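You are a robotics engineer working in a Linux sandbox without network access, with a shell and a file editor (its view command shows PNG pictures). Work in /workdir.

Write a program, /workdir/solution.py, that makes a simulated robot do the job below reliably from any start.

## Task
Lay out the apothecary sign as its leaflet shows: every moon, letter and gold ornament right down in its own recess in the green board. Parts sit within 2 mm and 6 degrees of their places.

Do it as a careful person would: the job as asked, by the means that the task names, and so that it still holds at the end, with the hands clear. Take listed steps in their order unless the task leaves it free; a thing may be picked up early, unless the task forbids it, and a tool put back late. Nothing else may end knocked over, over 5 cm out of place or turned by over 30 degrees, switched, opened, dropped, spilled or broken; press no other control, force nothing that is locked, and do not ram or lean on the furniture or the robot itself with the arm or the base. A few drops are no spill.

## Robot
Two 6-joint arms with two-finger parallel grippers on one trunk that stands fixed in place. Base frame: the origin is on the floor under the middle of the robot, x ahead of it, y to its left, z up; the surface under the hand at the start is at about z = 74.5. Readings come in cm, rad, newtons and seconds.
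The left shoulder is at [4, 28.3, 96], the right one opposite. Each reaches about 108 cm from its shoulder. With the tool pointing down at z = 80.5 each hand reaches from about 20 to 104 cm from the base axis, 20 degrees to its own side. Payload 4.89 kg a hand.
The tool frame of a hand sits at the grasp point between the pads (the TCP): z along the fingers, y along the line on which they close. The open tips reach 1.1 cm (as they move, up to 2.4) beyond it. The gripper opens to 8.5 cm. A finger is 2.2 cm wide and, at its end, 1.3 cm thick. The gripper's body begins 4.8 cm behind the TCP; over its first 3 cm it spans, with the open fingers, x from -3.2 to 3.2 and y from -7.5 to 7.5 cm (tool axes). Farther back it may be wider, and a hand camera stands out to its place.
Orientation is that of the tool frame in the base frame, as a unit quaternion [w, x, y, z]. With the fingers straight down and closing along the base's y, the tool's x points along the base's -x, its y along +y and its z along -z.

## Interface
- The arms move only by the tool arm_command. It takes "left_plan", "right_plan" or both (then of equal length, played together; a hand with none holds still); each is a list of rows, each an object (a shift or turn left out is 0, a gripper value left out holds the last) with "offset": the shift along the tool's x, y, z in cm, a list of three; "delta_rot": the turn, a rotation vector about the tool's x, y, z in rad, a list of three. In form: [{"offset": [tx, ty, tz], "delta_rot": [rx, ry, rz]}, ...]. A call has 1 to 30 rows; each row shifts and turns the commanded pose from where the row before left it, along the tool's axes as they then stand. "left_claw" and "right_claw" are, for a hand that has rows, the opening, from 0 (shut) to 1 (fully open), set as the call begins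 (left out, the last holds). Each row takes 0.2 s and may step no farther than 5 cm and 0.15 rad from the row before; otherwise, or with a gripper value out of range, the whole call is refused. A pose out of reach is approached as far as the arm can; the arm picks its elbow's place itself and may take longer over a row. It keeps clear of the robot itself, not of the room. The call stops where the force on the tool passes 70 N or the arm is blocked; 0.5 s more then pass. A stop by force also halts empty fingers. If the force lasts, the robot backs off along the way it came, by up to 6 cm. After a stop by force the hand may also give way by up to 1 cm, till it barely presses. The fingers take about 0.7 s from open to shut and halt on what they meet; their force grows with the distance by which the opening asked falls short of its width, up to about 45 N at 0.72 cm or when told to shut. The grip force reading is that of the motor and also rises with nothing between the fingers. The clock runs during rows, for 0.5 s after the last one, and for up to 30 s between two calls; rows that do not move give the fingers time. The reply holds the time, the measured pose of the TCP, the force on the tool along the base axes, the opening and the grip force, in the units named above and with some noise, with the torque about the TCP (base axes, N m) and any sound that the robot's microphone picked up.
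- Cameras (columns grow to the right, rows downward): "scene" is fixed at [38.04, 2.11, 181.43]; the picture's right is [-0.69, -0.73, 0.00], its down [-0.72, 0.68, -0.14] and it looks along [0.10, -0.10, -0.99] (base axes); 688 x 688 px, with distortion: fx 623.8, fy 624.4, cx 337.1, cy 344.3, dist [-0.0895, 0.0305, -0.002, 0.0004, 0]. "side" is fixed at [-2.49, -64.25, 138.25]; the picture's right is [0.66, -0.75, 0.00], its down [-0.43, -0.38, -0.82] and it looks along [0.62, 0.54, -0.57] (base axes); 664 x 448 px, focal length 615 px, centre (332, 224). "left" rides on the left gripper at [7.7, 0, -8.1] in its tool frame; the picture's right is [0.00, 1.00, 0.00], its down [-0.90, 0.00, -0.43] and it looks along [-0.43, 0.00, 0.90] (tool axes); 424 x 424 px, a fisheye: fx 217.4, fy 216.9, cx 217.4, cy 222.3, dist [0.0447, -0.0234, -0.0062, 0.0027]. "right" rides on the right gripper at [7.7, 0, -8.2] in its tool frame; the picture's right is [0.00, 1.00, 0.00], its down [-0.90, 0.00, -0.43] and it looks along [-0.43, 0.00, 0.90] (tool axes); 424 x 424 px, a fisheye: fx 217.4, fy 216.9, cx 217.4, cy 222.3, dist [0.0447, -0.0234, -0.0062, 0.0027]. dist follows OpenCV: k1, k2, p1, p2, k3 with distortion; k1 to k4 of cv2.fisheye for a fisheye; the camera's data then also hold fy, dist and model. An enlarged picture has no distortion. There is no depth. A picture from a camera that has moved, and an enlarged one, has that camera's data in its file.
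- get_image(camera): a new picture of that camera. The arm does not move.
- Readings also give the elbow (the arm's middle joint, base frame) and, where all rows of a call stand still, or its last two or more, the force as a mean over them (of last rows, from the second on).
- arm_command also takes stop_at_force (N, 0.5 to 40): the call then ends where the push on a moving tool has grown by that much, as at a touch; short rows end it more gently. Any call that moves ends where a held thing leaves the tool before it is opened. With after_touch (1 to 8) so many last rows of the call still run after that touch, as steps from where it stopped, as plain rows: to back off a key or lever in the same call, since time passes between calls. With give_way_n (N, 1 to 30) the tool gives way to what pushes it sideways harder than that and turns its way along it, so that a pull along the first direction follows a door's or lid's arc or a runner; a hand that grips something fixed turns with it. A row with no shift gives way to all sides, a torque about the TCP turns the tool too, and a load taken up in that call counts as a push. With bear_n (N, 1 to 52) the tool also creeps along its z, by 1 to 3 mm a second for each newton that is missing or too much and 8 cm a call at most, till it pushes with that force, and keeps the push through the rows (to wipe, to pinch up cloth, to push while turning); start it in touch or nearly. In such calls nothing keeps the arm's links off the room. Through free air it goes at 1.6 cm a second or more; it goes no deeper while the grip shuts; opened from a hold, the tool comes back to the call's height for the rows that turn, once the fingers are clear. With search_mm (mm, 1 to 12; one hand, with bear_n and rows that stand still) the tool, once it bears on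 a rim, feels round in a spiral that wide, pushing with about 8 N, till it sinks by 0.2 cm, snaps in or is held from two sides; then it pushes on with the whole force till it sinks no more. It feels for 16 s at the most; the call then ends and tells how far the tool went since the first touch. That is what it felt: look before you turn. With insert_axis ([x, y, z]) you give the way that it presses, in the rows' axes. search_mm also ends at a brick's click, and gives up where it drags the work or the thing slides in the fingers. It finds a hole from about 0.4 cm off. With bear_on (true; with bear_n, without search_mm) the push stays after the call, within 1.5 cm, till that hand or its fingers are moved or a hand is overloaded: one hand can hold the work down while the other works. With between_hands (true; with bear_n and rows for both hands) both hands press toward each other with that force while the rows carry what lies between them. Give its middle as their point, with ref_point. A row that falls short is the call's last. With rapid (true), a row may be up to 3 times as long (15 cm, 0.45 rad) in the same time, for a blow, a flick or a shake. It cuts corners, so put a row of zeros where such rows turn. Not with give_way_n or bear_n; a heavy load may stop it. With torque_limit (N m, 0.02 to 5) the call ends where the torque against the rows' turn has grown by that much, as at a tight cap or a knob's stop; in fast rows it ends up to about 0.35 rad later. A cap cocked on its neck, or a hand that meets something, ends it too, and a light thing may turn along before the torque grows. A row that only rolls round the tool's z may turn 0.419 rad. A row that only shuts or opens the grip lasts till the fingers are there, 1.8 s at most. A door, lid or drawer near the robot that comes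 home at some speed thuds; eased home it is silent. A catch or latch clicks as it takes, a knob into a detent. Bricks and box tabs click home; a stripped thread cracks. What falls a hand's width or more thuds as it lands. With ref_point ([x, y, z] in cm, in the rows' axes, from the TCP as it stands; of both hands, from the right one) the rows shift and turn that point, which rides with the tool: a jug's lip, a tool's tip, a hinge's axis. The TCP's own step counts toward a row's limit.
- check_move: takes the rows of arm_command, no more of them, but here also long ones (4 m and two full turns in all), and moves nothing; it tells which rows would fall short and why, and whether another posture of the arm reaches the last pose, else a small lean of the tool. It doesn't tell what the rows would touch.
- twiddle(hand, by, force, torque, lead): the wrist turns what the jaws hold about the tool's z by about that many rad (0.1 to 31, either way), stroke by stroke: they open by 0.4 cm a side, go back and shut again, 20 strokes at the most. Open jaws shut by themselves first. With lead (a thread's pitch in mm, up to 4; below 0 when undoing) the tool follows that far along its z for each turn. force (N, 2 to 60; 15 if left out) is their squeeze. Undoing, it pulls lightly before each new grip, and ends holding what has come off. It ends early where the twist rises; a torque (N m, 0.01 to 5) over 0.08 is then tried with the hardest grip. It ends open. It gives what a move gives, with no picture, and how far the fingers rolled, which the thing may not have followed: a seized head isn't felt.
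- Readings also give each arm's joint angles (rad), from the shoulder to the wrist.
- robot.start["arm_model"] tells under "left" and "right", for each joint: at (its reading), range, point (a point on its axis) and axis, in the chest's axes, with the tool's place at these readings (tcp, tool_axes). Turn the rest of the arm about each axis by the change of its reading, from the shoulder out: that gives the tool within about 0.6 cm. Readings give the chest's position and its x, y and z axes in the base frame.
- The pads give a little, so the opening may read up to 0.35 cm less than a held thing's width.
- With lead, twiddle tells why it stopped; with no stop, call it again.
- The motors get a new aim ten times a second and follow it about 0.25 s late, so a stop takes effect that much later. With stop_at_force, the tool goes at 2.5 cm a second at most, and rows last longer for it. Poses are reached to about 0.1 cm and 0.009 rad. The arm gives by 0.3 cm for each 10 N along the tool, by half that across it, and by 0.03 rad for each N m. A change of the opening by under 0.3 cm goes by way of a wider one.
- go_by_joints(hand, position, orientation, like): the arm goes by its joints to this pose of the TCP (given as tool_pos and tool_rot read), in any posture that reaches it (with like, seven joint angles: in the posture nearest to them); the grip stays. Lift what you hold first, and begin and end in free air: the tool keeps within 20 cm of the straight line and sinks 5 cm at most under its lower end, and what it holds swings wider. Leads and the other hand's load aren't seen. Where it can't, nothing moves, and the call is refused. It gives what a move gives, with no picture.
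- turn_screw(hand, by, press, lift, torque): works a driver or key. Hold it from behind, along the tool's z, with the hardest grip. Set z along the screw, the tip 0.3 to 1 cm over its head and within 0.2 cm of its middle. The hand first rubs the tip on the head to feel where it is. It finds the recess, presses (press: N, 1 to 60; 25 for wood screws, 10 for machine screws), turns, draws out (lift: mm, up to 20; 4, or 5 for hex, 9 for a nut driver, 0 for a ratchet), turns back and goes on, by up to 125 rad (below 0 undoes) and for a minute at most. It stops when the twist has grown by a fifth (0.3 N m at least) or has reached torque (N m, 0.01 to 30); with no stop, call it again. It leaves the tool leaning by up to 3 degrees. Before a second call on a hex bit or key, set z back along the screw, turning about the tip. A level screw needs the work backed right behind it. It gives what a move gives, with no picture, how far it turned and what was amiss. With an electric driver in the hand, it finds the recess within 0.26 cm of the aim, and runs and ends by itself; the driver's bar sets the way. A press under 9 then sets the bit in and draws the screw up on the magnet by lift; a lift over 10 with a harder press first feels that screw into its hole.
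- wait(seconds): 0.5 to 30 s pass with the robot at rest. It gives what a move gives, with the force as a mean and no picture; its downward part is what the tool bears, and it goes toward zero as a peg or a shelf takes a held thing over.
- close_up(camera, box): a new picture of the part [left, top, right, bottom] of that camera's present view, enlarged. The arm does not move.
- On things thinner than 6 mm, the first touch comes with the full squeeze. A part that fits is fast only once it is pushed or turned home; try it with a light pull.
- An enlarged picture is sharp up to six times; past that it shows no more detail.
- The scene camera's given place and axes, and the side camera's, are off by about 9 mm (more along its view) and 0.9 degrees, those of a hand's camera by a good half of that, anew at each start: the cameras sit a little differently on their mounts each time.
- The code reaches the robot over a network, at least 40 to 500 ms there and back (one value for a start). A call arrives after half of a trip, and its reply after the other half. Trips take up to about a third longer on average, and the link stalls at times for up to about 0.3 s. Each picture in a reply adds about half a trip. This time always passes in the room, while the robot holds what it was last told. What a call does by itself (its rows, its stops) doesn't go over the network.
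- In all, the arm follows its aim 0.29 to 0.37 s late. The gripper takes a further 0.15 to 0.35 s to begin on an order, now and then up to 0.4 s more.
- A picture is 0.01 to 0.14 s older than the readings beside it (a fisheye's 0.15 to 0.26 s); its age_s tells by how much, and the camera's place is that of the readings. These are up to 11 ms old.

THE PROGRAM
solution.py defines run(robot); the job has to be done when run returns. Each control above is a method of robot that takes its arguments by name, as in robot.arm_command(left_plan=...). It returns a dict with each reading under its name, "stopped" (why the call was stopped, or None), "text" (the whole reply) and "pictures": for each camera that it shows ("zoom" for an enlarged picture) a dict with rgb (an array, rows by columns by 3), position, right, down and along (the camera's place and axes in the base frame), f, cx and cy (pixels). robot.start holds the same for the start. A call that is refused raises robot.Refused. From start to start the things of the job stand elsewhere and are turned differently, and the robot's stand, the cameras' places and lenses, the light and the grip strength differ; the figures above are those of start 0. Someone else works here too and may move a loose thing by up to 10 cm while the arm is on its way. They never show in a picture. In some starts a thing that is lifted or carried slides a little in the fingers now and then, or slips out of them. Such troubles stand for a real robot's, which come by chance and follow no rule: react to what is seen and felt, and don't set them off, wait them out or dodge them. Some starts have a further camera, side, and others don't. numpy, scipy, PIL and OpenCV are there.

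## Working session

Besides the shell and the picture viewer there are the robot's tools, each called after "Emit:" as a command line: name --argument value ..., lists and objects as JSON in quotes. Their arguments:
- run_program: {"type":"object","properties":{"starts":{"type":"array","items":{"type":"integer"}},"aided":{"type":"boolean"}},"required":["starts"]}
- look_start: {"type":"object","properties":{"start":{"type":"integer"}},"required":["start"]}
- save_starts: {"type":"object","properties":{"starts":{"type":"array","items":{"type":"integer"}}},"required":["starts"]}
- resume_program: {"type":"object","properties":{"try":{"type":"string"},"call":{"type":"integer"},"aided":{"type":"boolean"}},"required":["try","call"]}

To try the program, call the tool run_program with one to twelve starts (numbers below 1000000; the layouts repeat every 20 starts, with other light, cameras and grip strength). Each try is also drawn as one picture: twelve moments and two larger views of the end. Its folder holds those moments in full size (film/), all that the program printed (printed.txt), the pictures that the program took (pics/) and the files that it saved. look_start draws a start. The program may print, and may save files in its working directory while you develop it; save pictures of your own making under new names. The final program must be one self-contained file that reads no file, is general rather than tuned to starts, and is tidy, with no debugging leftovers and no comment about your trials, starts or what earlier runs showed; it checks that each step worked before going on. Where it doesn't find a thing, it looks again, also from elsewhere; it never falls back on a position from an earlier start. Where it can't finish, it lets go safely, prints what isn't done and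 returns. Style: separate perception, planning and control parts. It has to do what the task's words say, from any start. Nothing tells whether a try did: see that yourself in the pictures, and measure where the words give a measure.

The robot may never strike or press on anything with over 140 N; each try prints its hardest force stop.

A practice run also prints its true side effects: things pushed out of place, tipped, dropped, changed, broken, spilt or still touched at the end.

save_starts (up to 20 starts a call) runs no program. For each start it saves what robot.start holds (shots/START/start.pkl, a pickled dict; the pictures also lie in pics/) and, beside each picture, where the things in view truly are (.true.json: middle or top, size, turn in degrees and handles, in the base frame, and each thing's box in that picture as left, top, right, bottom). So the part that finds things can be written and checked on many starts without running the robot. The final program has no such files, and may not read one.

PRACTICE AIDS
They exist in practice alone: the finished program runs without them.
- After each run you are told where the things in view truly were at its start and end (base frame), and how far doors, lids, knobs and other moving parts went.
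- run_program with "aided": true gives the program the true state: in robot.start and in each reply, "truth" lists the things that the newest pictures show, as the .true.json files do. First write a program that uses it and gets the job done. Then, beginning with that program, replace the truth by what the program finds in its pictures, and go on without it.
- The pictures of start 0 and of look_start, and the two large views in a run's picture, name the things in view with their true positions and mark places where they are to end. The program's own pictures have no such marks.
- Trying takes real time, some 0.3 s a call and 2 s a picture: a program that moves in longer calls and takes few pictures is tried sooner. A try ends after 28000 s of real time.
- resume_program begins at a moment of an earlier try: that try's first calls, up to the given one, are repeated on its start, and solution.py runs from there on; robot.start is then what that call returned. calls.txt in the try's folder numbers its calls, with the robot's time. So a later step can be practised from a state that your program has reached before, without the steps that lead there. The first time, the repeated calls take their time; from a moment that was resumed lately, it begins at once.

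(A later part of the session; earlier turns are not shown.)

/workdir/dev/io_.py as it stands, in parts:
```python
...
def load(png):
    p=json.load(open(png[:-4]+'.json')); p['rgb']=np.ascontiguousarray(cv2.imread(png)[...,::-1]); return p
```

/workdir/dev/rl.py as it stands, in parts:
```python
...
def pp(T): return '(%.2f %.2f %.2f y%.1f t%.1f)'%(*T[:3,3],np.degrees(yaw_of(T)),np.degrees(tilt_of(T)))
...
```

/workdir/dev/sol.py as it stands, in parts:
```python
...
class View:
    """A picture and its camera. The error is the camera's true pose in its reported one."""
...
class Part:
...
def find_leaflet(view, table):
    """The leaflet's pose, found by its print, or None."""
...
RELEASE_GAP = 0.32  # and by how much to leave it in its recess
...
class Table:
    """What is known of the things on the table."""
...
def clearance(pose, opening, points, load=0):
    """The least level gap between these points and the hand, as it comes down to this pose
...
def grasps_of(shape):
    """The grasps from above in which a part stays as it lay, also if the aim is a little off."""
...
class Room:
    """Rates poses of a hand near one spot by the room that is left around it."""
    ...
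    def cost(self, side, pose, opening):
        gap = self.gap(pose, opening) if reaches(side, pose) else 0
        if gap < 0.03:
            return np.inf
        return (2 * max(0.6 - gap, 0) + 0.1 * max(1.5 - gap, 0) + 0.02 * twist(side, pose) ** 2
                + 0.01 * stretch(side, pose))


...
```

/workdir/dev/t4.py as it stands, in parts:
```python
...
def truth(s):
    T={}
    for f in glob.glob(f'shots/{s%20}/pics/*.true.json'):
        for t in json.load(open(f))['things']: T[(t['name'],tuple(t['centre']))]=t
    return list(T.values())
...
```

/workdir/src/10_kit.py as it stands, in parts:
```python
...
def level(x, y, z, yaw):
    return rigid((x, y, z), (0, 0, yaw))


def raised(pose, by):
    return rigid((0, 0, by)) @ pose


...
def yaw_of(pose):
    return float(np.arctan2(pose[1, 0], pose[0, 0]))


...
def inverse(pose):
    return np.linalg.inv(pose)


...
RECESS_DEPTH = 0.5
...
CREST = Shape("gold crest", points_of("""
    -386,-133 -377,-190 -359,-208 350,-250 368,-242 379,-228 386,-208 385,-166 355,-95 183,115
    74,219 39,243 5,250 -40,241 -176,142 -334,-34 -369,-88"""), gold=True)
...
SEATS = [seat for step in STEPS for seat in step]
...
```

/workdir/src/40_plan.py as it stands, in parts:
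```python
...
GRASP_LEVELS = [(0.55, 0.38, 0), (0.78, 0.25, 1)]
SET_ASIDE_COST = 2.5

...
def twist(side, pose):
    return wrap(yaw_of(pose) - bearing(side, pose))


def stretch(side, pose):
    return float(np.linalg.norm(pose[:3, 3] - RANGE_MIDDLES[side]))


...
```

```bash
cd /workdir && cat src/60_job.py dev/debug.py dev/t7.py dev/mk.sh dev/build.sh
```

```text
# ======================================================================================
# The job
# ======================================================================================

TABLE_GUESS = 74.5
PARKING = {"left": level(28, 55, 100, 0), "right": level(28, -55, 100, 0)}
LOOK_HEIGHT = 10.0  # of the grasp point over the table, to look and to travel empty
CARRY_HEIGHT = 2.9  # of a carried part's underside over the table
SQUEEZE = 0.85  # by which the opening asked falls short of a part's width
# Turn, pitch, roll and height of the hand for the views that calibrate its camera.
CALIBRATION_VIEWS = [(0, 0, 0, 15), (1.9, 0, 0, 8), (0.7, 0.35, 0, 10), (0, -0.4, 0, 12),
                     (-0.7, 0, 0.3, 11), (-1.9, 0, 0, 8)]
# Where, in the hand's frame, to feel for a recess when the rim gives no hint.
PROBES = 0.09 * np.array([(1, 0, 0), (-1, 0, 0), (0, 1, 0), (0, -1, 0), (0, 0, 0)])


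class Stuck(Exception):
    """The job cannot go on."""


@dataclass
class Hold:
    """A part between the fingers."""
    hand: Hand
    part: Part
    grasp: Grasp
    pose: np.ndarray  # of the part in the hand's frame

    @property
    def kept(self):
        return self.hand.opening > self.grasp.width - 0.4

    def body(self):
        """Points that span the part, in the hand's frame."""
        outline = 1.1 * self.part.shape.outline
        return carry(self.pose, np.concatenate([at_height(outline, z) for z in (0, 1.5)]))

    def hand_for(self, pose, z):
        """The hand's pose that puts the part over this pose with its underside at this height."""
        return levelled(pose @ inverse(self.pose), z - self.pose[2, 3])


class Job:
    def __init__(self, robot):
        self.scene = Camera(robot, "scene")
        self.hands = {side: Hand(robot, side) for side in PARKING}
        self.table = Table(level(62, 0, TABLE_GUESS + BOARD_THICKNESS, -np.pi / 2))
        self.hold = None

    # ---- Getting about -----------------------------------------------------------------

    def go(self, hand, goal, opening=None):
        """Go to a pose round the leaflet, rising before anything else."""
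        load = self.hold.part.shape.radius if self.hold and self.hold.hand is hand else 0
        if not hand.rise(min(goal[2, 3], self.table.height + LOOK_HEIGHT)):
            return False
        stops = route(self.table, hand.side, hand.aim, goal, max(hand.opening, opening or 0), load)
        return hand.move(*stops, pace=2.5 if load else 4.0, opening=opening)

    def park(self, but=None):
        for hand in self.hands.values():
            if hand is not but and apart(hand.aim, PARKING[hand.side]) > 2:
                self.go(hand, PARKING[hand.side])

    def travel(self, hand, goal, opening=FULL_OPENING):
        """Take an empty hand to a pose, with the other one out of the way."""
        self.park(but=hand)
        return self.go(hand, goal, opening)

    def nearer_hand(self, pose):
        return self.hands[min(self.hands, key=lambda side: stretch(side, pose))]

    # ---- Finding the board and the leaflet, and calibrating the cameras ------------------

    def sight_board(self):
        """Find the board roughly, with the scene camera or else with a hand's."""
        table = self.table
        self.park()
        middle = level(60, 0, table.board[2, 3], 0)
        whole = self.scene.whole()
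        board = find_board(whole, middle, 45, table.empty)
        leaflet = find_leaflet(whole, table.height)
        table.leaflet = table.leaflet if leaflet is None else leaflet
        for hand in self.hands.values():
            if board is None:
                self.travel(hand, level(52, 0, 108, 0), opening=1)
                board = find_board(hand.look_past(middle[:3, 3], 35), middle, 45, table.empty)
        if board is None:
            raise Stuck("the board is not to be seen")
        table.board = levelled(board, middle[2, 3])

    def calibrate_hand(self, hand):
        """Find how a hand's camera sits; gives the board's pose as that camera sees it."""
        for _ in range(3):
            board, views, poses = self.table.board, [], []
            for turn, pitch, roll, height in CALIBRATION_VIEWS:
                pose = level(*board[:2, 3], board[2, 3] + height, bearing(hand.side, board) + turn)
                self.travel(hand, pose @ rigid(turn=(roll, pitch, 0)), opening=1)
                views.append(hand.look_past(board[:3, 3], height / 2 + 9))
                poses.append(hand.pose)
            hand.learn_mount(poses, views)
            seen = find_board(views[0], board, 28, self.table.empty)
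            if seen is not None:
                error, board, worst = calibrate(views, seen, self.table.empty)
                if worst < 0.06:
                    hand.camera.error = error
                    return board
            self.sight_board()
        raise Stuck(f"the {hand.side} hand's camera cannot be calibrated")

    def calibrate_cameras(self):
        table = self.table
        boards = [self.calibrate_hand(hand) for hand in self.hands.values()]
        table.board = levelled(boards[-1], np.mean([board[2, 3] for board in boards]))
        for hand, board in zip(self.hands.values(), boards):  # make both agree on its height
            camera = raised(hand.mount @ hand.camera.error, table.board[2, 3] - board[2, 3])
            hand.camera.error = inverse(hand.mount) @ camera
        self.park()
        view = self.scene.close_up(table.board[:3, 3], 22)
        seen = find_board(view, table.board, 24, table.empty)
        if seen is not None and apart(seen, table.board) < 4:
            seen = align([view], seen, BoardEdges(table.empty), FREE, 0.4).pose
            self.scene.error = inverse(view.reported) @ table.board @ inverse(seen) @ view.pose

    # ---- Finding the parts -------------------------------------------------------------

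    def survey(self):
        """Find the board, the leaflet and the parts on the table with the scene camera."""
        table, found = self.table, []
        self.sight_board()
        for x, y in product((45, 79), (-45, -15, 15, 45)):
            view = self.scene.close_up(np.array([x, y, table.height + 1]), 26)
            found += find_parts(view, level(x, y, table.height, 0), 17)
        table.loose = sort_out(filter(table.lies_flat, found), [s.shape for s in table.empty], 0.6)
        known = [part.outline() for part in table.loose] + [carry(table.board, BOARD_OUTLINE)]
        known += [] if table.extent is None else [at_height(table.extent, 0)]
        table.extent = hull_of(np.concatenate(known)[:, :2])

    def look_twice(self, hand, part):
        """Two close views of a part, from where the hand is and from a step aside."""
        spot, radius = part.pose[:3, 3] + [0, 0, 1], part.shape.radius + 2
        first = hand.look(spot, radius)
        steps = [hand.aim @ rigid((x, y, 0)) for x, y in ((8, 0), (3, 8), (3, -8), (-3, 8), (-7, 0))]
        self.travel(hand, first_clear(self.table, hand.side, steps, FULL_OPENING))
        return [first, hand.look(spot, radius)]

    def measure(self, hand, part):
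        """Update the pose of a part that may lie raised or tilted. True if it is there."""
        views = self.look_twice(hand, part)
        best = triangulate(views, part.shape, part.pose, 0.5)
        for height in (0, 0.6, 1.2, 1.8) if best.likeness < 0.68 else ():
            frame = level(*part.pose[:2, 3], self.table.height + height, 0)
            readings = [triangulate(views, part.shape, seen.pose, 0.6)
                        for seen in find_parts(views[1], frame, 1.5, [part.shape])]
            best = max(readings + [best], key=lambda reading: reading.likeness)
        if best.likeness > 0.55:
            part.pose = best.pose
        return best.likeness > 0.55

    def spot_part(self, hand, part, around, half):
        """Look for a part in a square about a pose. True if it is there; its pose is then new."""
        table = self.table
        view = hand.look(np.r_[around[:2, 3], table.height + 1], half + 3)
        found = find_parts(view, level(*around[:2, 3], table.height, 0), half)
        if part in table.note(found):
            return True
        found = [seen for seen in found if seen.shape is part.shape]
        found += find_parts(view, level(*around[:2, 3], table.board[2, 3], 0), half, [part.shape])
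        found = [seen for seen in found
                 if all(apart(seen.pose, other.pose) > 1 for other in table.parts if other is not part)]
        for seen in sort_out(found, [part.shape] * 2, 0.33):
            self.travel(hand, vantage(table, hand.side, seen.pose, LOOK_HEIGHT))
            if self.measure(hand, seen):
                part.pose = seen.pose
                return True
        return False

    def locate(self, hand, part, near_view):
        """Look for a part where it should be, then around there; forget it if it is gone."""
        far_view = vantage(self.table, hand.side, part.pose, 24)
        for pose, half in ((near_view, 5), (far_view, 14)):
            self.travel(hand, pose)
            if self.spot_part(hand, part, part.pose, half):
                return True
        self.table.loose.remove(part)
        return False

    def sweep_table(self, shape):
        """Search the whole table with the hand cameras till a part of this shape is known."""
        table = self.table
        for y, x in product((0, 24, 48, -24, -48), (52, 74)):
            part = Part(shape, level(x, y, table.height, 0))
            hand = self.nearer_hand(part.pose)
            self.travel(hand, vantage(table, hand.side, part.pose, 24))
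            if self.spot_part(hand, part, part.pose, 14):
                table.loose.append(part)
            if any(known.shape is shape for known in table.loose):
                return

    def part_for(self, seat):
        """A loose part for this seat: one that lies on the board, else the nearest."""
        table = self.table
        for search in (lambda: None, self.survey, lambda: self.sweep_table(seat.shape)):
            search()
            parts = [part for part in table.loose if part.shape is seat.shape]
            if parts:
                return min(parts, key=lambda part: (not table.on_board(part),
                                                    apart(part.pose, table.board @ seat.pose)))
        return None

    # ---- Handling a part ---------------------------------------------------------------

    def pick(self, hand, part, plan):
        """Close the fingers on a part. True if they hold it."""
        grasp = plan.grasp
        pose = levelled(part.pose) @ grasp.pose
        if (self.travel(hand, levelled(pose, self.table.height + LOOK_HEIGHT), plan.opening)
                and hand.move(raised(pose, 1.5), pace=2) and hand.lower(pose[2, 3], 4, pace=0.25)):
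            hand.grip(grasp.width - SQUEEZE)
            held = inverse(hand.pose) @ part.pose
            held = rigid((0, -(held @ grasp.pose)[1, 3], 0)) @ held  # the pads centre it
            if abs(hand.opening - grasp.width) < 0.3:
                self.hold = Hold(hand, part, grasp, held)
                return True
            hand.grip(max(plan.opening, hand.opening + RELEASE_GAP))
        hand.rise(self.table.height + LOOK_HEIGHT)
        return False

    def let_go(self, gap):
        """Open and rise, leaving the part where the hand was."""
        hold, self.hold = self.hold, None
        hand = hold.hand
        hand.grip(max(hand.opening, hold.grasp.width) + gap)
        hold.part.pose = levelled(hand.pose @ hold.pose, self.table.height)
        hand.rise(self.table.height + LOOK_HEIGHT)

    def convey(self, goal):
        """Lift the held part and take the hand to a pose. False if the part is lost."""
        hold = self.hold
        if not self.go(hold.hand, goal):
            hold.hand.grip(hold.grasp.width - SQUEEZE)
        if not hold.kept:
            self.let_go(RELEASE_GAP)
        return hold.kept and self.hold is not None

    def put_down(self, spot=None):
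        """Set the held part on the open table, to take it afresh from there."""
        table, hold = self.table, self.hold
        if spot is None:
            spot = free_spot(table, hold.part, hold.hand.side, hold.grasp, hold.hand.pose)
        spot = hold.part.pose if spot is None else spot
        if self.convey(hold.hand_for(spot, table.height + CARRY_HEIGHT)):
            hold.hand.lower(hold.hand_for(spot, table.height - 0.3)[2, 3], 3, pace=0.2)
            self.let_go(0.8)

    def sight_recess(self, seat):
        """Measure the board afresh, close by this seat. False if it is no longer there."""
        table, hold = self.table, self.hold
        view = hold.hand.look_past((table.board @ seat.pose)[:3, 3], 6, hold.body())
        fit = align([view], table.board, BoardEdges(table.empty), LEVEL, 0.6)
        if fit.quality > 0.55:
            table.board = fit.pose
        return fit.quality > 0.55

    def check_hold(self):
        """Measure how the part lies in the hand. False if it has slid too far to trust that."""
        hold = self.hold
        hand, shape = hold.hand, hold.part.shape
        view = hand.look((hand.pose @ hold.pose)[:3, 3] + [0, 0, 0.8], shape.radius + 1)
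        pose = hand.pose_in(view)
        slide = inverse(pose @ hold.pose) @ inspect(view, shape, pose @ hold.pose, 0.4).pose
        hold.pose = hold.pose @ (slide if shape.period else rigid(slide[:3, 3]))
        return apart(slide, np.eye(4)) < 0.2 and (abs(yaw_of(slide)) < 0.1 or not shape.period)

    def insert(self, place):
        """From over its recess, feel the held part into it. True if it went in."""
        table, hold = self.table, self.hold
        hand, top, nudge = hold.hand, table.board[2, 3], np.zeros(3)
        for probe in PROBES:
            if not (self.check_hold() and hold.kept):
                break
            entry = rigid(nudge) @ hold.hand_for(table.board @ place, top)
            hand.move(levelled(entry, hand.aim[2, 3]), raised(entry, 0.25), pace=0.6)
            hand.lower(entry[2, 3] - 0.2, 12, pace=0.08)
            force = hand.force
            if force[2] < 2 and hand.pose[2, 3] < entry[2, 3] - 0.05:
                return hand.lower(entry[2, 3] - hold.grasp.depth, 8, pace=0.08) and hold.kept
            sideways = np.linalg.norm(force[:2])
            nudge = (nudge + 0.07 * np.r_[force[:2], 0] / sideways if sideways > 1
                     else entry[:3, :3] @ probe)
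            hand.rise(entry[2, 3] + 0.5)
        return False

    def deliver(self, seat, place):
        """Take the held part to its seat. True if it was let go in the recess."""
        table, hold = self.table, self.hold
        source = hold.part.pose if table.lies_flat(hold.part) else None
        hover = hold.hand_for(table.board @ place, table.height + CARRY_HEIGHT)
        sights = [hover @ rigid((x, 0, z)) for x, z in ((5.5, 0), (4.5, 1), (3.5, 2), (2, 3), (0, 4))]
        if not self.convey(first_clear(table, hold.hand.side, sights, hold.grasp.width,
                                       seat.shape.radius)):
            return False
        if not self.sight_recess(seat):
            self.put_down(source)
            self.survey()
            return False
        if not self.convey(hold.hand_for(table.board @ place, table.height + CARRY_HEIGHT)):
            return False
        if not self.insert(place):
            self.put_down()
            return False
        self.let_go(RELEASE_GAP)
        hold.part.pose = table.board @ place
        return True

    # ---- The whole ---------------------------------------------------------------------

    def accept(self, seat, part):
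        """Count the seat as filled if this part, as just measured, is down in it."""
        if self.table.holds(seat, part):
            self.table.loose.remove(part)
            self.table.filled.append(seat)
        return seat in self.table.filled

    def fill(self, seat):
        """Get a part into this seat, trying afresh after each mishap."""
        table, tried = self.table, []
        for _ in range(7):
            part = self.part_for(seat)
            if part is None:
                return
            plan = plan_transfer(table, part, seat, self.hands, tried)
            hand = self.hands[plan.side] if plan else self.nearer_hand(part.pose)
            view = vantage(table, hand.side, part.pose, LOOK_HEIGHT)
            if plan:
                view = levelled(levelled(part.pose) @ plan.grasp.pose, table.height + LOOK_HEIGHT)
            if not self.locate(hand, part, view):
                continue
            if self.accept(seat, part):
                return
            plan = plan_transfer(table, part, seat, [hand.side], tried)
            if plan is None:
                continue
            tried.append(plan.grasp)
            if not self.pick(hand, part, plan):
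                continue
            if plan.place is None or tilt_of(part.pose) > 0.04:
                tried.pop()
                self.put_down()
            elif self.deliver(seat, plan.place) and self.measure(hand, part):
                if self.accept(seat, part):
                    return

    def review(self):
        """Look over the sign with the hands away; a seat in doubt counts as empty again."""
        table = self.table
        self.sight_board()
        view = self.scene.close_up(table.board[:3, 3], 19)
        table.board = align([view], table.board, BoardEdges(table.empty, True), LEVEL, 0.6).pose
        for seat in list(table.filled):
            pose = table.board @ seat.pose
            seen = inspect(view, seat.shape, pose, 0.3, foot=False)
            if seen.likeness < 0.45 or apart(seen.pose, pose) > 0.35:
                table.filled.remove(seat)
                table.loose.append(Part(seat.shape, pose))

    def do(self):
        self.sight_board()
        self.calibrate_cameras()
        self.survey()
        for rounds_left in (2, 1, 0):
            for seat in self.table.empty:
                self.fill(seat)
            if rounds_left:
                self.review()
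            if not self.table.empty:
                return

    def withdraw(self):
        """Set down anything that is still held, and take the hands away."""
        if self.hold:
            self.put_down()
        self.park()


def run(robot):
    job = Job(robot)
    for stage in (job.do, job.withdraw):
        try:
            stage()
        except (Stuck, robot.Refused) as trouble:
            print(f"Stopped: {trouble}")
    for seat in job.table.empty:
        print(f"Not done: the {seat.shape.name} is not in its recess.")
    if not job.table.empty:
        print("The sign is laid out.")


# ---------------- development logging ----------------
import time as _time, traceback as _tb
np.set_printoptions(suppress=True, precision=2, linewidth=200)
_LIMIT=620
def _p(T): return 'None' if T is None else '(%.2f %.2f %.2f y%.1f t%.1f)'%(*T[:3,3],np.degrees(yaw_of(T)),np.degrees(tilt_of(T)))
def _v(a,k=1): return '['+' '.join('%.1f'%(x*k) for x in a)+']'
_n=[0]
def _log(*a): print('[%d]'%_n[0],*a)
def _wrap(owner,name,after,before=None):
    f=owner[name] if isinstance(owner,dict) else getattr(owner,name)
    def g(*a,**k):
        if before: before(*a,**k)
        r=f(*a,**k)
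        try: after(r,*a,**k)
        except Exception as e: print('logfail',name,repr(e))
        return r
    if isinstance(owner,dict): owner[name]=g
    else: setattr(owner,name,g)
_G=globals(); _S={}
_wrap(_G,'calibrate',lambda r,*a:_log('calib',r[0][:3,3].round(3),(turn_of(r[0])*57.3).round(2),_p(r[1]),round(r[2],3)))
_wrap(Job,'calibrate_cameras',lambda r,j:[_log('CAM',k,c.error.round(6).tolist(),m.round(6).tolist()) for k,c,m in [(s,h.camera,h.mount) for s,h in j.hands.items()]+[('scene',j.scene,np.eye(4))]])
_wrap(Hand,'learn_mount',lambda r,h,*a:_log('mount',h.mount[:3,3],h.bias))
_wrap(_G,'find_leaflet',lambda r,*a:_log('leaflet',_p(r)))
_wrap(_G,'find_board',lambda r,*a:_log('find_board',_p(r),'q%.2f'%_S['fit'][0].quality))
_wrap(_G,'free_spot',lambda r,*a:_log('  free_spot',_p(r)))
_wrap(_G,'plan_transfer',lambda r,t,p,s,sides,*a:len(sides)==1 and _log('PLAN',p.shape.name,_p(p.pose),r and '%s g%s w%.2f o%.2f m%.2f s%.2f %s'%(r.side,_p(r.grasp.pose),r.grasp.width,r.opening,r.grasp.merit,r.score,'ASIDE' if r.place is None else '')))
_wrap(Job,'survey',lambda r,j:_log('SURVEY',len(j.table.loose),[(p.shape.name[-6:],round(p.likeness,2)) for p in j.table.loose if p.likeness<0.8]))
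_wrap(Job,'check_hold',lambda r,j:_log('  hold' if r else '  SLID hold',_p(j.hold.pose),'l%.2f'%_S['part'].likeness,'d',_v(j.hold.pose[:2,3]-_S['h'][:2,3],10),'%.1f'%np.degrees(wrap(yaw_of(j.hold.pose)-yaw_of(_S['h']))),'w',j.hold.hand.opening,j.hold.hand.reading('gripper_force')),lambda j:_S.update(h=j.hold.pose.copy()))
_wrap(Job,'pick',lambda r,j,h,*a:r or _log('  PICK FAILED w',h.opening,_p(h.pose)))
_wrap(Job,'convey',lambda r,j,*a:r or _log('  LOST'))
_wrap(Job,'spot_part',lambda r,j,h,p,a,half:(r and half==5 and apart(p.pose,a)<.6) or _log('  SPOT',r,half,h.side,p.shape.name,_p(a),'->',_p(p.pose)))
_wrap(Job,'measure',lambda r,j,h,p:_log('  measure' if r else '  MEASURE FAILED',h.side,p.shape.name,_p(p.pose),'d',_v((p.pose-_S['m'])[:3,3],10),'l',*['%.2f'%l for l in sorted(_S['tri'])[-2:]]),lambda j,h,p:_S.update(m=p.pose.copy(),tri=[]))
_wrap(_G,'triangulate',lambda r,*a:_S['tri'].append(r.likeness))
_wrap(Job,'put_down',lambda r,j,*a:_log('  PUT DOWN'))
_wrap(Job,'insert',lambda r,*a:r or _log('  INSERT FAILED'))
_wrap(Job,'accept',lambda r,j,s,p:(r or j.table.on_board(p)) and _log('  seated' if r else '  NOT SEATED'))
_wrap(Job,'review',lambda r,j:_log('review',_p(j.table.board),[s.shape.name for s in j.table.empty],' '.join('%.2f/%.1f'%x for x in _S['rev'][-17:])),lambda j:_S.update(rev=[]))
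_wrap(_G,'inspect',lambda r,v,s,g,*a,**k:(_S.update(part=r),_S.setdefault('rev',[]).append((r.likeness,10*apart(r.pose,g)))))
_wrap(_G,'align',lambda r,*a:_S.update(fit=(r,a[1])))
_wrap(Job,'sight_recess',lambda r,j,s:_log('  board' if r else '  BOARD GONE',_p(_S['fit'][0].pose),'q%.2f n%d'%(_S['fit'][0].quality,len(_S['fit'][0].points)),'d',_v((_S['fit'][0].pose@s.pose-_S['fit'][1]@s.pose)[:2,3],10)))
_wrap(Hand,'lower',lambda r,h,z,force,pace:(force>5 or not r) and _log('  lower' if r else '  TOUCH',force,_v((h.pose-h.aim)[:2,3],10),'short %.1f'%((h.pose[2,3]-z)*10),_v(h.force)))
_wrap(Hand,'command',lambda r,h,*a,**k:r or 'as much as was asked' in h.reply['stopped'] or _log('  STOP',h.reply['stopped'][:90],'w',h.opening,_p(h.pose)))
_wrap(Hand,'move',lambda r,h,*s,**k:r or _log('  MOVE MISSED',_p(s[-1]),_p(h.pose)))
class _Over(Exception): pass
class _Counted:
    def __init__(s,r): s._r=r
    def __getattr__(s,k):
        v=getattr(s._r,k)
        if k in('arm_command','close_up','get_image','wait','check_move'):
            def g(**a):
                _n[0]+=1
                if _n[0]>_LIMIT: raise _Over()
                return v(**a)
            return g
        return v
_run=run
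def run(robot):
    t=_time.process_time()
    try: _run(_Counted(robot))
    except Exception: print(_tb.format_exc()[-1500:])
    print('cpu',round(_time.process_time()-t)); print('\n'.join(['.'*99]*22))
from rl import *
T={}
for s in range(20):
    tr=truth(s); tb=[t for t in tr if 'board' in t['name']][0]
    B=level(tb['centre'][0],tb['centre'][1],75.6,np.radians(tb['yaw']))
    sc=View(pickle.load(open(f'shots/{s}/start.pkl','rb'))['pictures']['scene']); L=find_leaflet(sc,74.5)
    t=Table(B,L); t.loose=[Part(NAMES[x['name']],level(*x['centre'][:2],74.5,np.radians(x['yaw']))) for x in tr if x['name'] in NAMES]
    t.loose+= [Part(CREST,level(50,60,74.5,0)),Part(RIGHT_SCROLL,level(50,-60,74.5,0))]
    out=[];t0=time.time()
    for seat in SEATS:
        ps=[p for p in t.loose if p.shape is seat.shape]
        if ps:
            p=min(ps,key=lambda p:apart(p.pose,B@seat.pose)); pl=plan_transfer(t,p,seat,['left','right'],[]); t.loose.remove(p)
            if pl is None or pl.place is None or pl.score<-1 or pl.grasp.depth<.3: out.append((seat.shape.name[-7:],pl and (round(float(pl.score),1),pl.grasp.depth,'ASIDE'*(pl.place is None))))
        t.filled.append(seat)
    print(s,round(time.time()-t0),B[:2,3],(inverse(B)@L)[:2,3].round(1),out)
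print({s.name[-7:]:sorted({round(np.degrees(yaw_of(g.pose)))%180 for g in grasps_of(s)}) for s in SHAPES if s.period})
#!/bin/bash
cd /workdir; dev/build.sh; cat dev/sol.py dev/debug.py > solution.py; python3 -c "import ast;ast.parse(open('solution.py').read())"; python3 -m pyflakes dev/sol.py 2>/dev/null
#!/bin/bash
cd /workdir; cat src/*.py > dev/sol.py
```

```bash
cd /workdir && cat dev/rl.py && cat > dev/t18.py <<'E'
from rl import *
s=5
tr=truth(s); tb=[t for t in tr if 'board' in t['name']][0]
B=level(tb['centre'][0],tb['centre'][1],75.6,np.radians(tb['yaw']))
sc=View(pickle.load(open(f'shots/{s}/start.pkl','rb'))['pictures']['scene']); L=find_leaflet(sc,74.5)
t=Table(B,L); t.filled=SEATS[:14]
p=Part(CREST,level(50,40,74.5,0)); t.loose=[p]
seat=SEATS[14]
R=Room(t,B@seat.pose,p)
for g in grasps_of(CREST):
    rel=raised(B,RECESS_DEPTH-g.depth)
    pose=rel@seat.pose@g.pose
    print(pp(g.pose),round(g.width,2),g.depth,round(g.merit,2),'gap low %.2f leaf %.2f'%(clearance(pose,g.width+RELEASE_GAP,R.low),clearance(pose,g.width+RELEASE_GAP,R.leaflet)),[round(R.cost(sd,pose,g.width+RELEASE_GAP),2) for sd in('left','right')])
E
cd dev && ./build.sh && timeout 300 python3 t18.py | head -70
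```

```text
# run log access: pictures by call number
from t5 import *
import re,sol
np.set_printoptions(suppress=True,precision=2,linewidth=200)
class Run:
    def __init__(s,name):
        s.dir='runs/'+name
        calls=[int(l.split()[0]) for l in open(s.dir+'/calls.txt') if 'close_up' in l or 'get_image' in l]
        pics=sorted([f for f in glob.glob(s.dir+'/pics/*.png') if '/000_' not in f],key=lambda f:int(f.split('/')[-1].split('_')[0]))
        s.pic=dict(zip(calls,pics)); s.lines=[l.rstrip() for l in open(s.dir+'/printed.txt') if l.startswith('[')]
    def view(s,n,err=np.eye(4)): return View(load(s.pic[n]),err)
def P(t):
    m=re.search(r'\((\S+) (\S+) (\S+) y(\S+) t(\S+)\)',t); x,y,z,a,_=map(float,m.groups()); return level(x,y,z,np.radians(a))
def pp(T): return '(%.2f %.2f %.2f y%.1f t%.1f)'%(*T[:3,3],np.degrees(yaw_of(T)),np.degrees(tilt_of(T)))
BY={s.name:s for s in SHAPES}Traceback (most recent call last):
  File "/workdir/dev/t18.py", line 3, in <module>
    tr=truth(s); tb=[t for t in tr if 'board' in t['name']][0]
                    ~~~~~~~~~~~~~~~~~~~~~~~~~~~~~~~~~~~~~~~^^^
IndexError: list index out of range
```

```bash
cd /workdir && PYTHONPATH=dev timeout 300 python3 dev/t18.py | head -70
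```

```text
Traceback (most recent call last):
  File "/workdir/dev/t18.py", line 1, in <module>
    from rl import *
  File "/workdir/dev/rl.py", line 2, in <module>
    from t5 import *
  File "/workdir/dev/t5.py", line 1, in <module>
    from t4 import *
  File "/workdir/dev/t4.py", line 2, in <module>
    from sol import *
  File "/workdir/dev/sol.py", line 11, in <module>
    import cv2
ModuleNotFoundError: No module named 'cv2'
```

```bash
cd /workdir && timeout 300 python3 dev/t18.py | head -70
```

```text
(0.01 0.10 2.67 y176.0 t0.0) 4.8 0.38 0.85 gap low -0.12 leaf 7.33 [inf, inf]
(0.01 0.10 2.67 y-4.0 t0.0) 4.8 0.38 0.85 gap low -0.12 leaf 7.33 [inf, inf]
(-0.14 0.11 2.67 y176.0 t0.0) 4.8 0.38 0.85 gap low -0.12 leaf 7.33 [inf, inf]
(-0.14 0.11 2.67 y-4.0 t0.0) 4.8 0.38 0.85 gap low -0.12 leaf 7.33 [inf, inf]
(0.16 0.09 2.67 y176.0 t0.0) 4.79 0.38 0.74 gap low -0.12 leaf 7.34 [inf, inf]
(0.16 0.09 2.67 y-4.0 t0.0) 4.79 0.38 0.74 gap low -0.12 leaf 7.34 [inf, inf]
(-0.29 0.12 2.67 y176.0 t0.0) 4.8 0.38 0.72 gap low -0.13 leaf 7.32 [inf, inf]
(-0.29 0.12 2.67 y-4.0 t0.0) 4.8 0.38 0.72 gap low -0.13 leaf 7.32 [inf, inf]
(0.31 0.08 2.67 y176.0 t0.0) 4.79 0.38 0.58 gap low -0.12 leaf 7.34 [inf, inf]
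(0.31 0.08 2.67 y-4.0 t0.0) 4.79 0.38 0.58 gap low -0.12 leaf 7.34 [inf, inf]
(-0.44 0.13 2.67 y176.0 t0.0) 4.8 0.38 0.56 gap low -0.13 leaf 7.32 [inf, inf]
(-0.44 0.13 2.67 y-4.0 t0.0) 4.8 0.38 0.56 gap low -0.13 leaf 7.32 [inf, inf]
(0.46 0.07 2.67 y176.0 t0.0) 4.79 0.38 0.39 gap low -0.12 leaf 7.34 [inf, inf]
(0.46 0.07 2.67 y-4.0 t0.0) 4.79 0.38 0.39 gap low -0.12 leaf 7.34 [inf, inf]
(-0.59 0.14 2.67 y176.0 t0.0) 4.8 0.38 0.37 gap low -0.11 leaf 7.32 [inf, inf]
(-0.59 0.14 2.67 y-4.0 t0.0) 4.8 0.38 0.37 gap low -0.11 leaf 7.32 [inf, inf]
(-0.60 0.12 2.67 y178.0 t0.0) 4.8 0.38 0.31 gap low -0.11 leaf 7.36 [inf, inf]
(-0.60 0.12 2.67 y-2.0 t0.0) 4.8 0.38 0.31 gap low -0.11 leaf 7.36 [inf, inf]
(0.61 0.06 2.67 y176.0 t0.0) 4.79 0.38 0.23 gap low -0.12 leaf 7.34 [inf, inf]
(0.61 0.06 2.67 y-4.0 t0.0) 4.79 0.38 0.23 gap low -0.12 leaf 7.34 [inf, inf]
(-0.74 0.15 2.67 y176.0 t0.0) 4.8 0.38 0.21 gap low -0.11 leaf 7.32 [inf, inf]
(-0.74 0.15 2.67 y-4.0 t0.0) 4.8 0.38 0.21 gap low -0.11 leaf 7.32 [inf, inf]
(-0.45 0.11 2.67 y178.0 t0.0) 4.8 0.38 0.2 gap low -0.11 leaf 7.36 [inf, inf]
(-0.45 0.11 2.67 y-2.0 t0.0) 4.8 0.38 0.2 gap low -0.11 leaf 7.36 [inf, inf]
(0.01 0.10 2.90 y176.0 t0.0) 4.8 0.25 -0.15 gap low 0.08 leaf 7.33 [np.float64(2.11), np.float64(2.04)]
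(0.01 0.10 2.90 y-4.0 t0.0) 4.8 0.25 -0.15 gap low 0.08 leaf 7.33 [np.float64(2.07), np.float64(2.1)]
(-0.14 0.11 2.90 y176.0 t0.0) 4.8 0.25 -0.15 gap low 0.08 leaf 7.33 [np.float64(2.12), np.float64(2.05)]
(-0.14 0.11 2.90 y-4.0 t0.0) 4.8 0.25 -0.15 gap low 0.08 leaf 7.33 [np.float64(2.07), np.float64(2.1)]
(0.16 0.09 2.90 y176.0 t0.0) 4.79 0.25 -0.26 gap low 0.08 leaf 7.34 [np.float64(2.11), np.float64(2.04)]
(0.16 0.09 2.90 y-4.0 t0.0) 4.79 0.25 -0.26 gap low 0.08 leaf 7.34 [np.float64(2.07), np.float64(2.09)]
(-0.29 0.12 2.90 y176.0 t0.0) 4.8 0.25 -0.28 gap low 0.07 leaf 7.32 [np.float64(2.12), np.float64(2.05)]
(-0.29 0.12 2.90 y-4.0 t0.0) 4.8 0.25 -0.28 gap low 0.07 leaf 7.32 [np.float64(2.08), np.float64(2.1)]
(0.31 0.08 2.90 y176.0 t0.0) 4.79 0.25 -0.42 gap low 0.08 leaf 7.34 [np.float64(2.11), np.float64(2.04)]
(0.31 0.08 2.90 y-4.0 t0.0) 4.79 0.25 -0.42 gap low 0.08 leaf 7.34 [np.float64(2.07), np.float64(2.09)]
(-0.44 0.13 2.90 y176.0 t0.0) 4.8 0.25 -0.44 gap low 0.07 leaf 7.32 [np.float64(2.12), np.float64(2.06)]
(-0.44 0.13 2.90 y-4.0 t0.0) 4.8 0.25 -0.44 gap low 0.07 leaf 7.32 [np.float64(2.08), np.float64(2.11)]
(0.46 0.07 2.90 y176.0 t0.0) 4.79 0.25 -0.61 gap low 0.08 leaf 7.34 [np.float64(2.11), np.float64(2.03)]
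(0.46 0.07 2.90 y-4.0 t0.0) 4.79 0.25 -0.61 gap low 0.08 leaf 7.34 [np.float64(2.06), np.float64(2.08)]
(-0.59 0.14 2.90 y176.0 t0.0) 4.8 0.25 -0.63 gap low 0.07 leaf 7.32 [np.float64(2.12), np.float64(2.06)]
(-0.59 0.14 2.90 y-4.0 t0.0) 4.8 0.25 -0.63 gap low 0.07 leaf 7.32 [np.float64(2.08), np.float64(2.11)]
(-0.60 0.12 2.90 y178.0 t0.0) 4.8 0.25 -0.69 gap low 0.09 leaf 7.36 [np.float64(2.09), np.float64(2.02)]
(-0.60 0.12 2.90 y-2.0 t0.0) 4.8 0.25 -0.69 gap low 0.09 leaf 7.36 [np.float64(2.04), np.float64(2.07)]
(0.61 0.06 2.90 y176.0 t0.0) 4.79 0.25 -0.77 gap low 0.08 leaf 7.34 [np.float64(2.1), np.float64(2.03)]
(0.61 0.06 2.90 y-4.0 t0.0) 4.79 0.25 -0.77 gap low 0.08 leaf 7.34 [np.float64(2.06), np.float64(2.08)]
(-0.74 0.15 2.90 y176.0 t0.0) 4.8 0.25 -0.79 gap low 0.09 leaf 7.32 [np.float64(2.09), np.float64(2.03)]
(-0.74 0.15 2.90 y-4.0 t0.0) 4.8 0.25 -0.79 gap low 0.09 leaf 7.32 [np.float64(2.05), np.float64(2.08)]
(-0.45 0.11 2.90 y178.0 t0.0) 4.8 0.25 -0.8 gap low 0.09 leaf 7.36 [np.float64(2.1), np.float64(2.03)]
(-0.45 0.11 2.90 y-2.0 t0.0) 4.8 0.25 -0.8 gap low 0.09 leaf 7.36 [np.float64(2.05), np.float64(2.08)]
```

```bash
cd /workdir && sed -i 's/^SET_ASIDE_COST = 2.5/SET_ASIDE_COST = 4.0/' src/40_plan.py && dev/build.sh && cat > dev/t19.py <<'E'
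from rl import *
s=16
tr=truth(s); tb=[t for t in tr if 'board' in t['name']][0]
B=level(tb['centre'][0],tb['centre'][1],75.6,np.radians(tb['yaw']))
sc=View(pickle.load(open(f'shots/{s}/start.pkl','rb'))['pictures']['scene']); L=find_leaflet(sc,74.5)
t=Table(B,L); t.loose=[Part(NAMES[x['name']],level(*x['centre'][:2],74.5,np.radians(x['yaw']))) for x in tr if x['name'] in NAMES]
p=[q for q in t.loose if q.shape is I][0]
print(pp(p.pose),pp(L),(inverse(L)@p.pose)[:3,3]); print([x for x in tr if x['name'] not in NAMES])
R=Room(t,p.pose,p); seen=set()
for g in grasps_of(I):
    pose=p.pose@g.pose; k=(round(np.degrees(yaw_of(g.pose))),g.depth)
    if k in seen: continue
    seen.add(k)
    print(pp(g.pose),round(g.width,2),g.depth,round(g.merit,2),'gap low %.2f leaf %.2f'%(clearance(pose,g.width+.4,R.low),clearance(pose,g.width+.4,R.leaflet)),[(round(twist(sd,pose),2),round(stretch(sd,pose))) for sd in('left','right')])
E
timeout 300 python3 dev/t19.py | head -70
```

```text
(80.30 -22.50 74.50 y91.0 t0.0) (76.33 1.00 74.50 y-85.9 t0.0) [23.72  2.29  0.  ]
[{'name': 'recessed sign board', 'centre': [58.4, 7.8, 75.2], 'size': [36.0, 28.0, 1.3], 'yaw': -87.0, 'tilt': 0, 'foot_top_z': [74.5, 75.8], 'box': [1, 107, 137, 241]}]
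(0.00 0.00 2.88 y0.0 t0.0) 3.3 0.38 0.9 gap low 10.00 leaf -0.39 [(np.float64(2.18), 100), (np.float64(1.51), 79)]
(0.00 0.00 2.88 y180.0 t0.0) 3.3 0.38 0.9 gap low 10.00 leaf -0.64 [(np.float64(-0.97), 100), (np.float64(-1.63), 79)]
(0.00 -1.20 2.98 y90.0 t0.0) 1.7 0.38 0.31 gap low 10.00 leaf -2.23 [(np.float64(-2.54), 101), (np.float64(3.08), 80)]
(0.00 -1.20 2.98 y-90.0 t0.0) 1.7 0.38 0.31 gap low 10.00 leaf -2.23 [(np.float64(0.6), 101), (np.float64(-0.06), 80)]
(-0.00 -1.20 2.98 y92.0 t0.0) 1.72 0.38 0.25 gap low 10.00 leaf -2.15 [(np.float64(-2.51), 101), (np.float64(3.12), 80)]
(-0.00 -1.20 2.98 y-88.0 t0.0) 1.72 0.38 0.25 gap low 10.00 leaf -2.15 [(np.float64(0.63), 101), (np.float64(-0.02), 80)]
(0.00 -1.20 2.98 y88.0 t0.0) 1.72 0.38 0.25 gap low 10.00 leaf -2.33 [(np.float64(-2.58), 101), (np.float64(3.05), 80)]
(0.00 -1.20 2.98 y-92.0 t0.0) 1.72 0.38 0.25 gap low 10.00 leaf -2.33 [(np.float64(0.56), 101), (np.float64(-0.09), 80)]
(-1.20 0.03 2.87 y178.0 t0.0) 3.33 0.38 0.23 gap low 10.00 leaf -0.88 [(np.float64(-0.99), 101), (np.float64(-1.65), 79)]
(-1.20 0.03 2.87 y-2.0 t0.0) 3.33 0.38 0.23 gap low 10.00 leaf 0.04 [(np.float64(2.15), 101), (np.float64(1.49), 79)]
(-1.20 -0.03 2.87 y2.0 t0.0) 3.33 0.38 0.23 gap low 10.00 leaf 0.34 [(np.float64(2.22), 101), (np.float64(1.56), 79)]
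(-1.20 -0.03 2.87 y-178.0 t0.0) 3.33 0.38 0.23 gap low 10.00 leaf -0.32 [(np.float64(-0.92), 101), (np.float64(-1.58), 79)]
(0.00 0.00 3.11 y0.0 t0.0) 3.3 0.25 -0.1 gap low 10.00 leaf -0.36 [(np.float64(2.18), 100), (np.float64(1.51), 79)]
(0.00 0.00 3.11 y180.0 t0.0) 3.3 0.25 -0.1 gap low 10.00 leaf -0.64 [(np.float64(-0.97), 100), (np.float64(-1.63), 79)]
(0.00 -1.20 3.21 y90.0 t0.0) 1.7 0.25 -0.69 gap low 10.00 leaf -2.23 [(np.float64(-2.54), 101), (np.float64(3.08), 80)]
(0.00 -1.20 3.21 y-90.0 t0.0) 1.7 0.25 -0.69 gap low 10.00 leaf -2.23 [(np.float64(0.6), 101), (np.float64(-0.06), 80)]
(-0.00 -1.20 3.21 y92.0 t0.0) 1.72 0.25 -0.75 gap low 10.00 leaf -2.15 [(np.float64(-2.51), 101), (np.float64(3.12), 80)]
(-0.00 -1.20 3.21 y-88.0 t0.0) 1.72 0.25 -0.75 gap low 10.00 leaf -2.15 [(np.float64(0.63), 101), (np.float64(-0.02), 80)]
(0.00 -1.20 3.21 y88.0 t0.0) 1.72 0.25 -0.75 gap low 10.00 leaf -2.33 [(np.float64(-2.58), 101), (np.float64(3.05), 80)]
(0.00 -1.20 3.21 y-92.0 t0.0) 1.72 0.25 -0.75 gap low 10.00 leaf -2.33 [(np.float64(0.56), 101), (np.float64(-0.09), 80)]
(-1.20 0.03 3.10 y178.0 t0.0) 3.33 0.25 -0.77 gap low 10.00 leaf -0.88 [(np.float64(-0.99), 101), (np.float64(-1.65), 79)]
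(-1.20 0.03 3.10 y-2.0 t0.0) 3.33 0.25 -0.77 gap low 10.00 leaf 0.04 [(np.float64(2.15), 101), (np.float64(1.49), 79)]
(-1.20 -0.03 3.10 y2.0 t0.0) 3.33 0.25 -0.77 gap low 10.00 leaf 0.34 [(np.float64(2.22), 101), (np.float64(1.56), 79)]
(-1.20 -0.03 3.10 y-178.0 t0.0) 3.33 0.25 -0.77 gap low 10.00 leaf -0.32 [(np.float64(-0.92), 101), (np.float64(-1.58), 79)]
```

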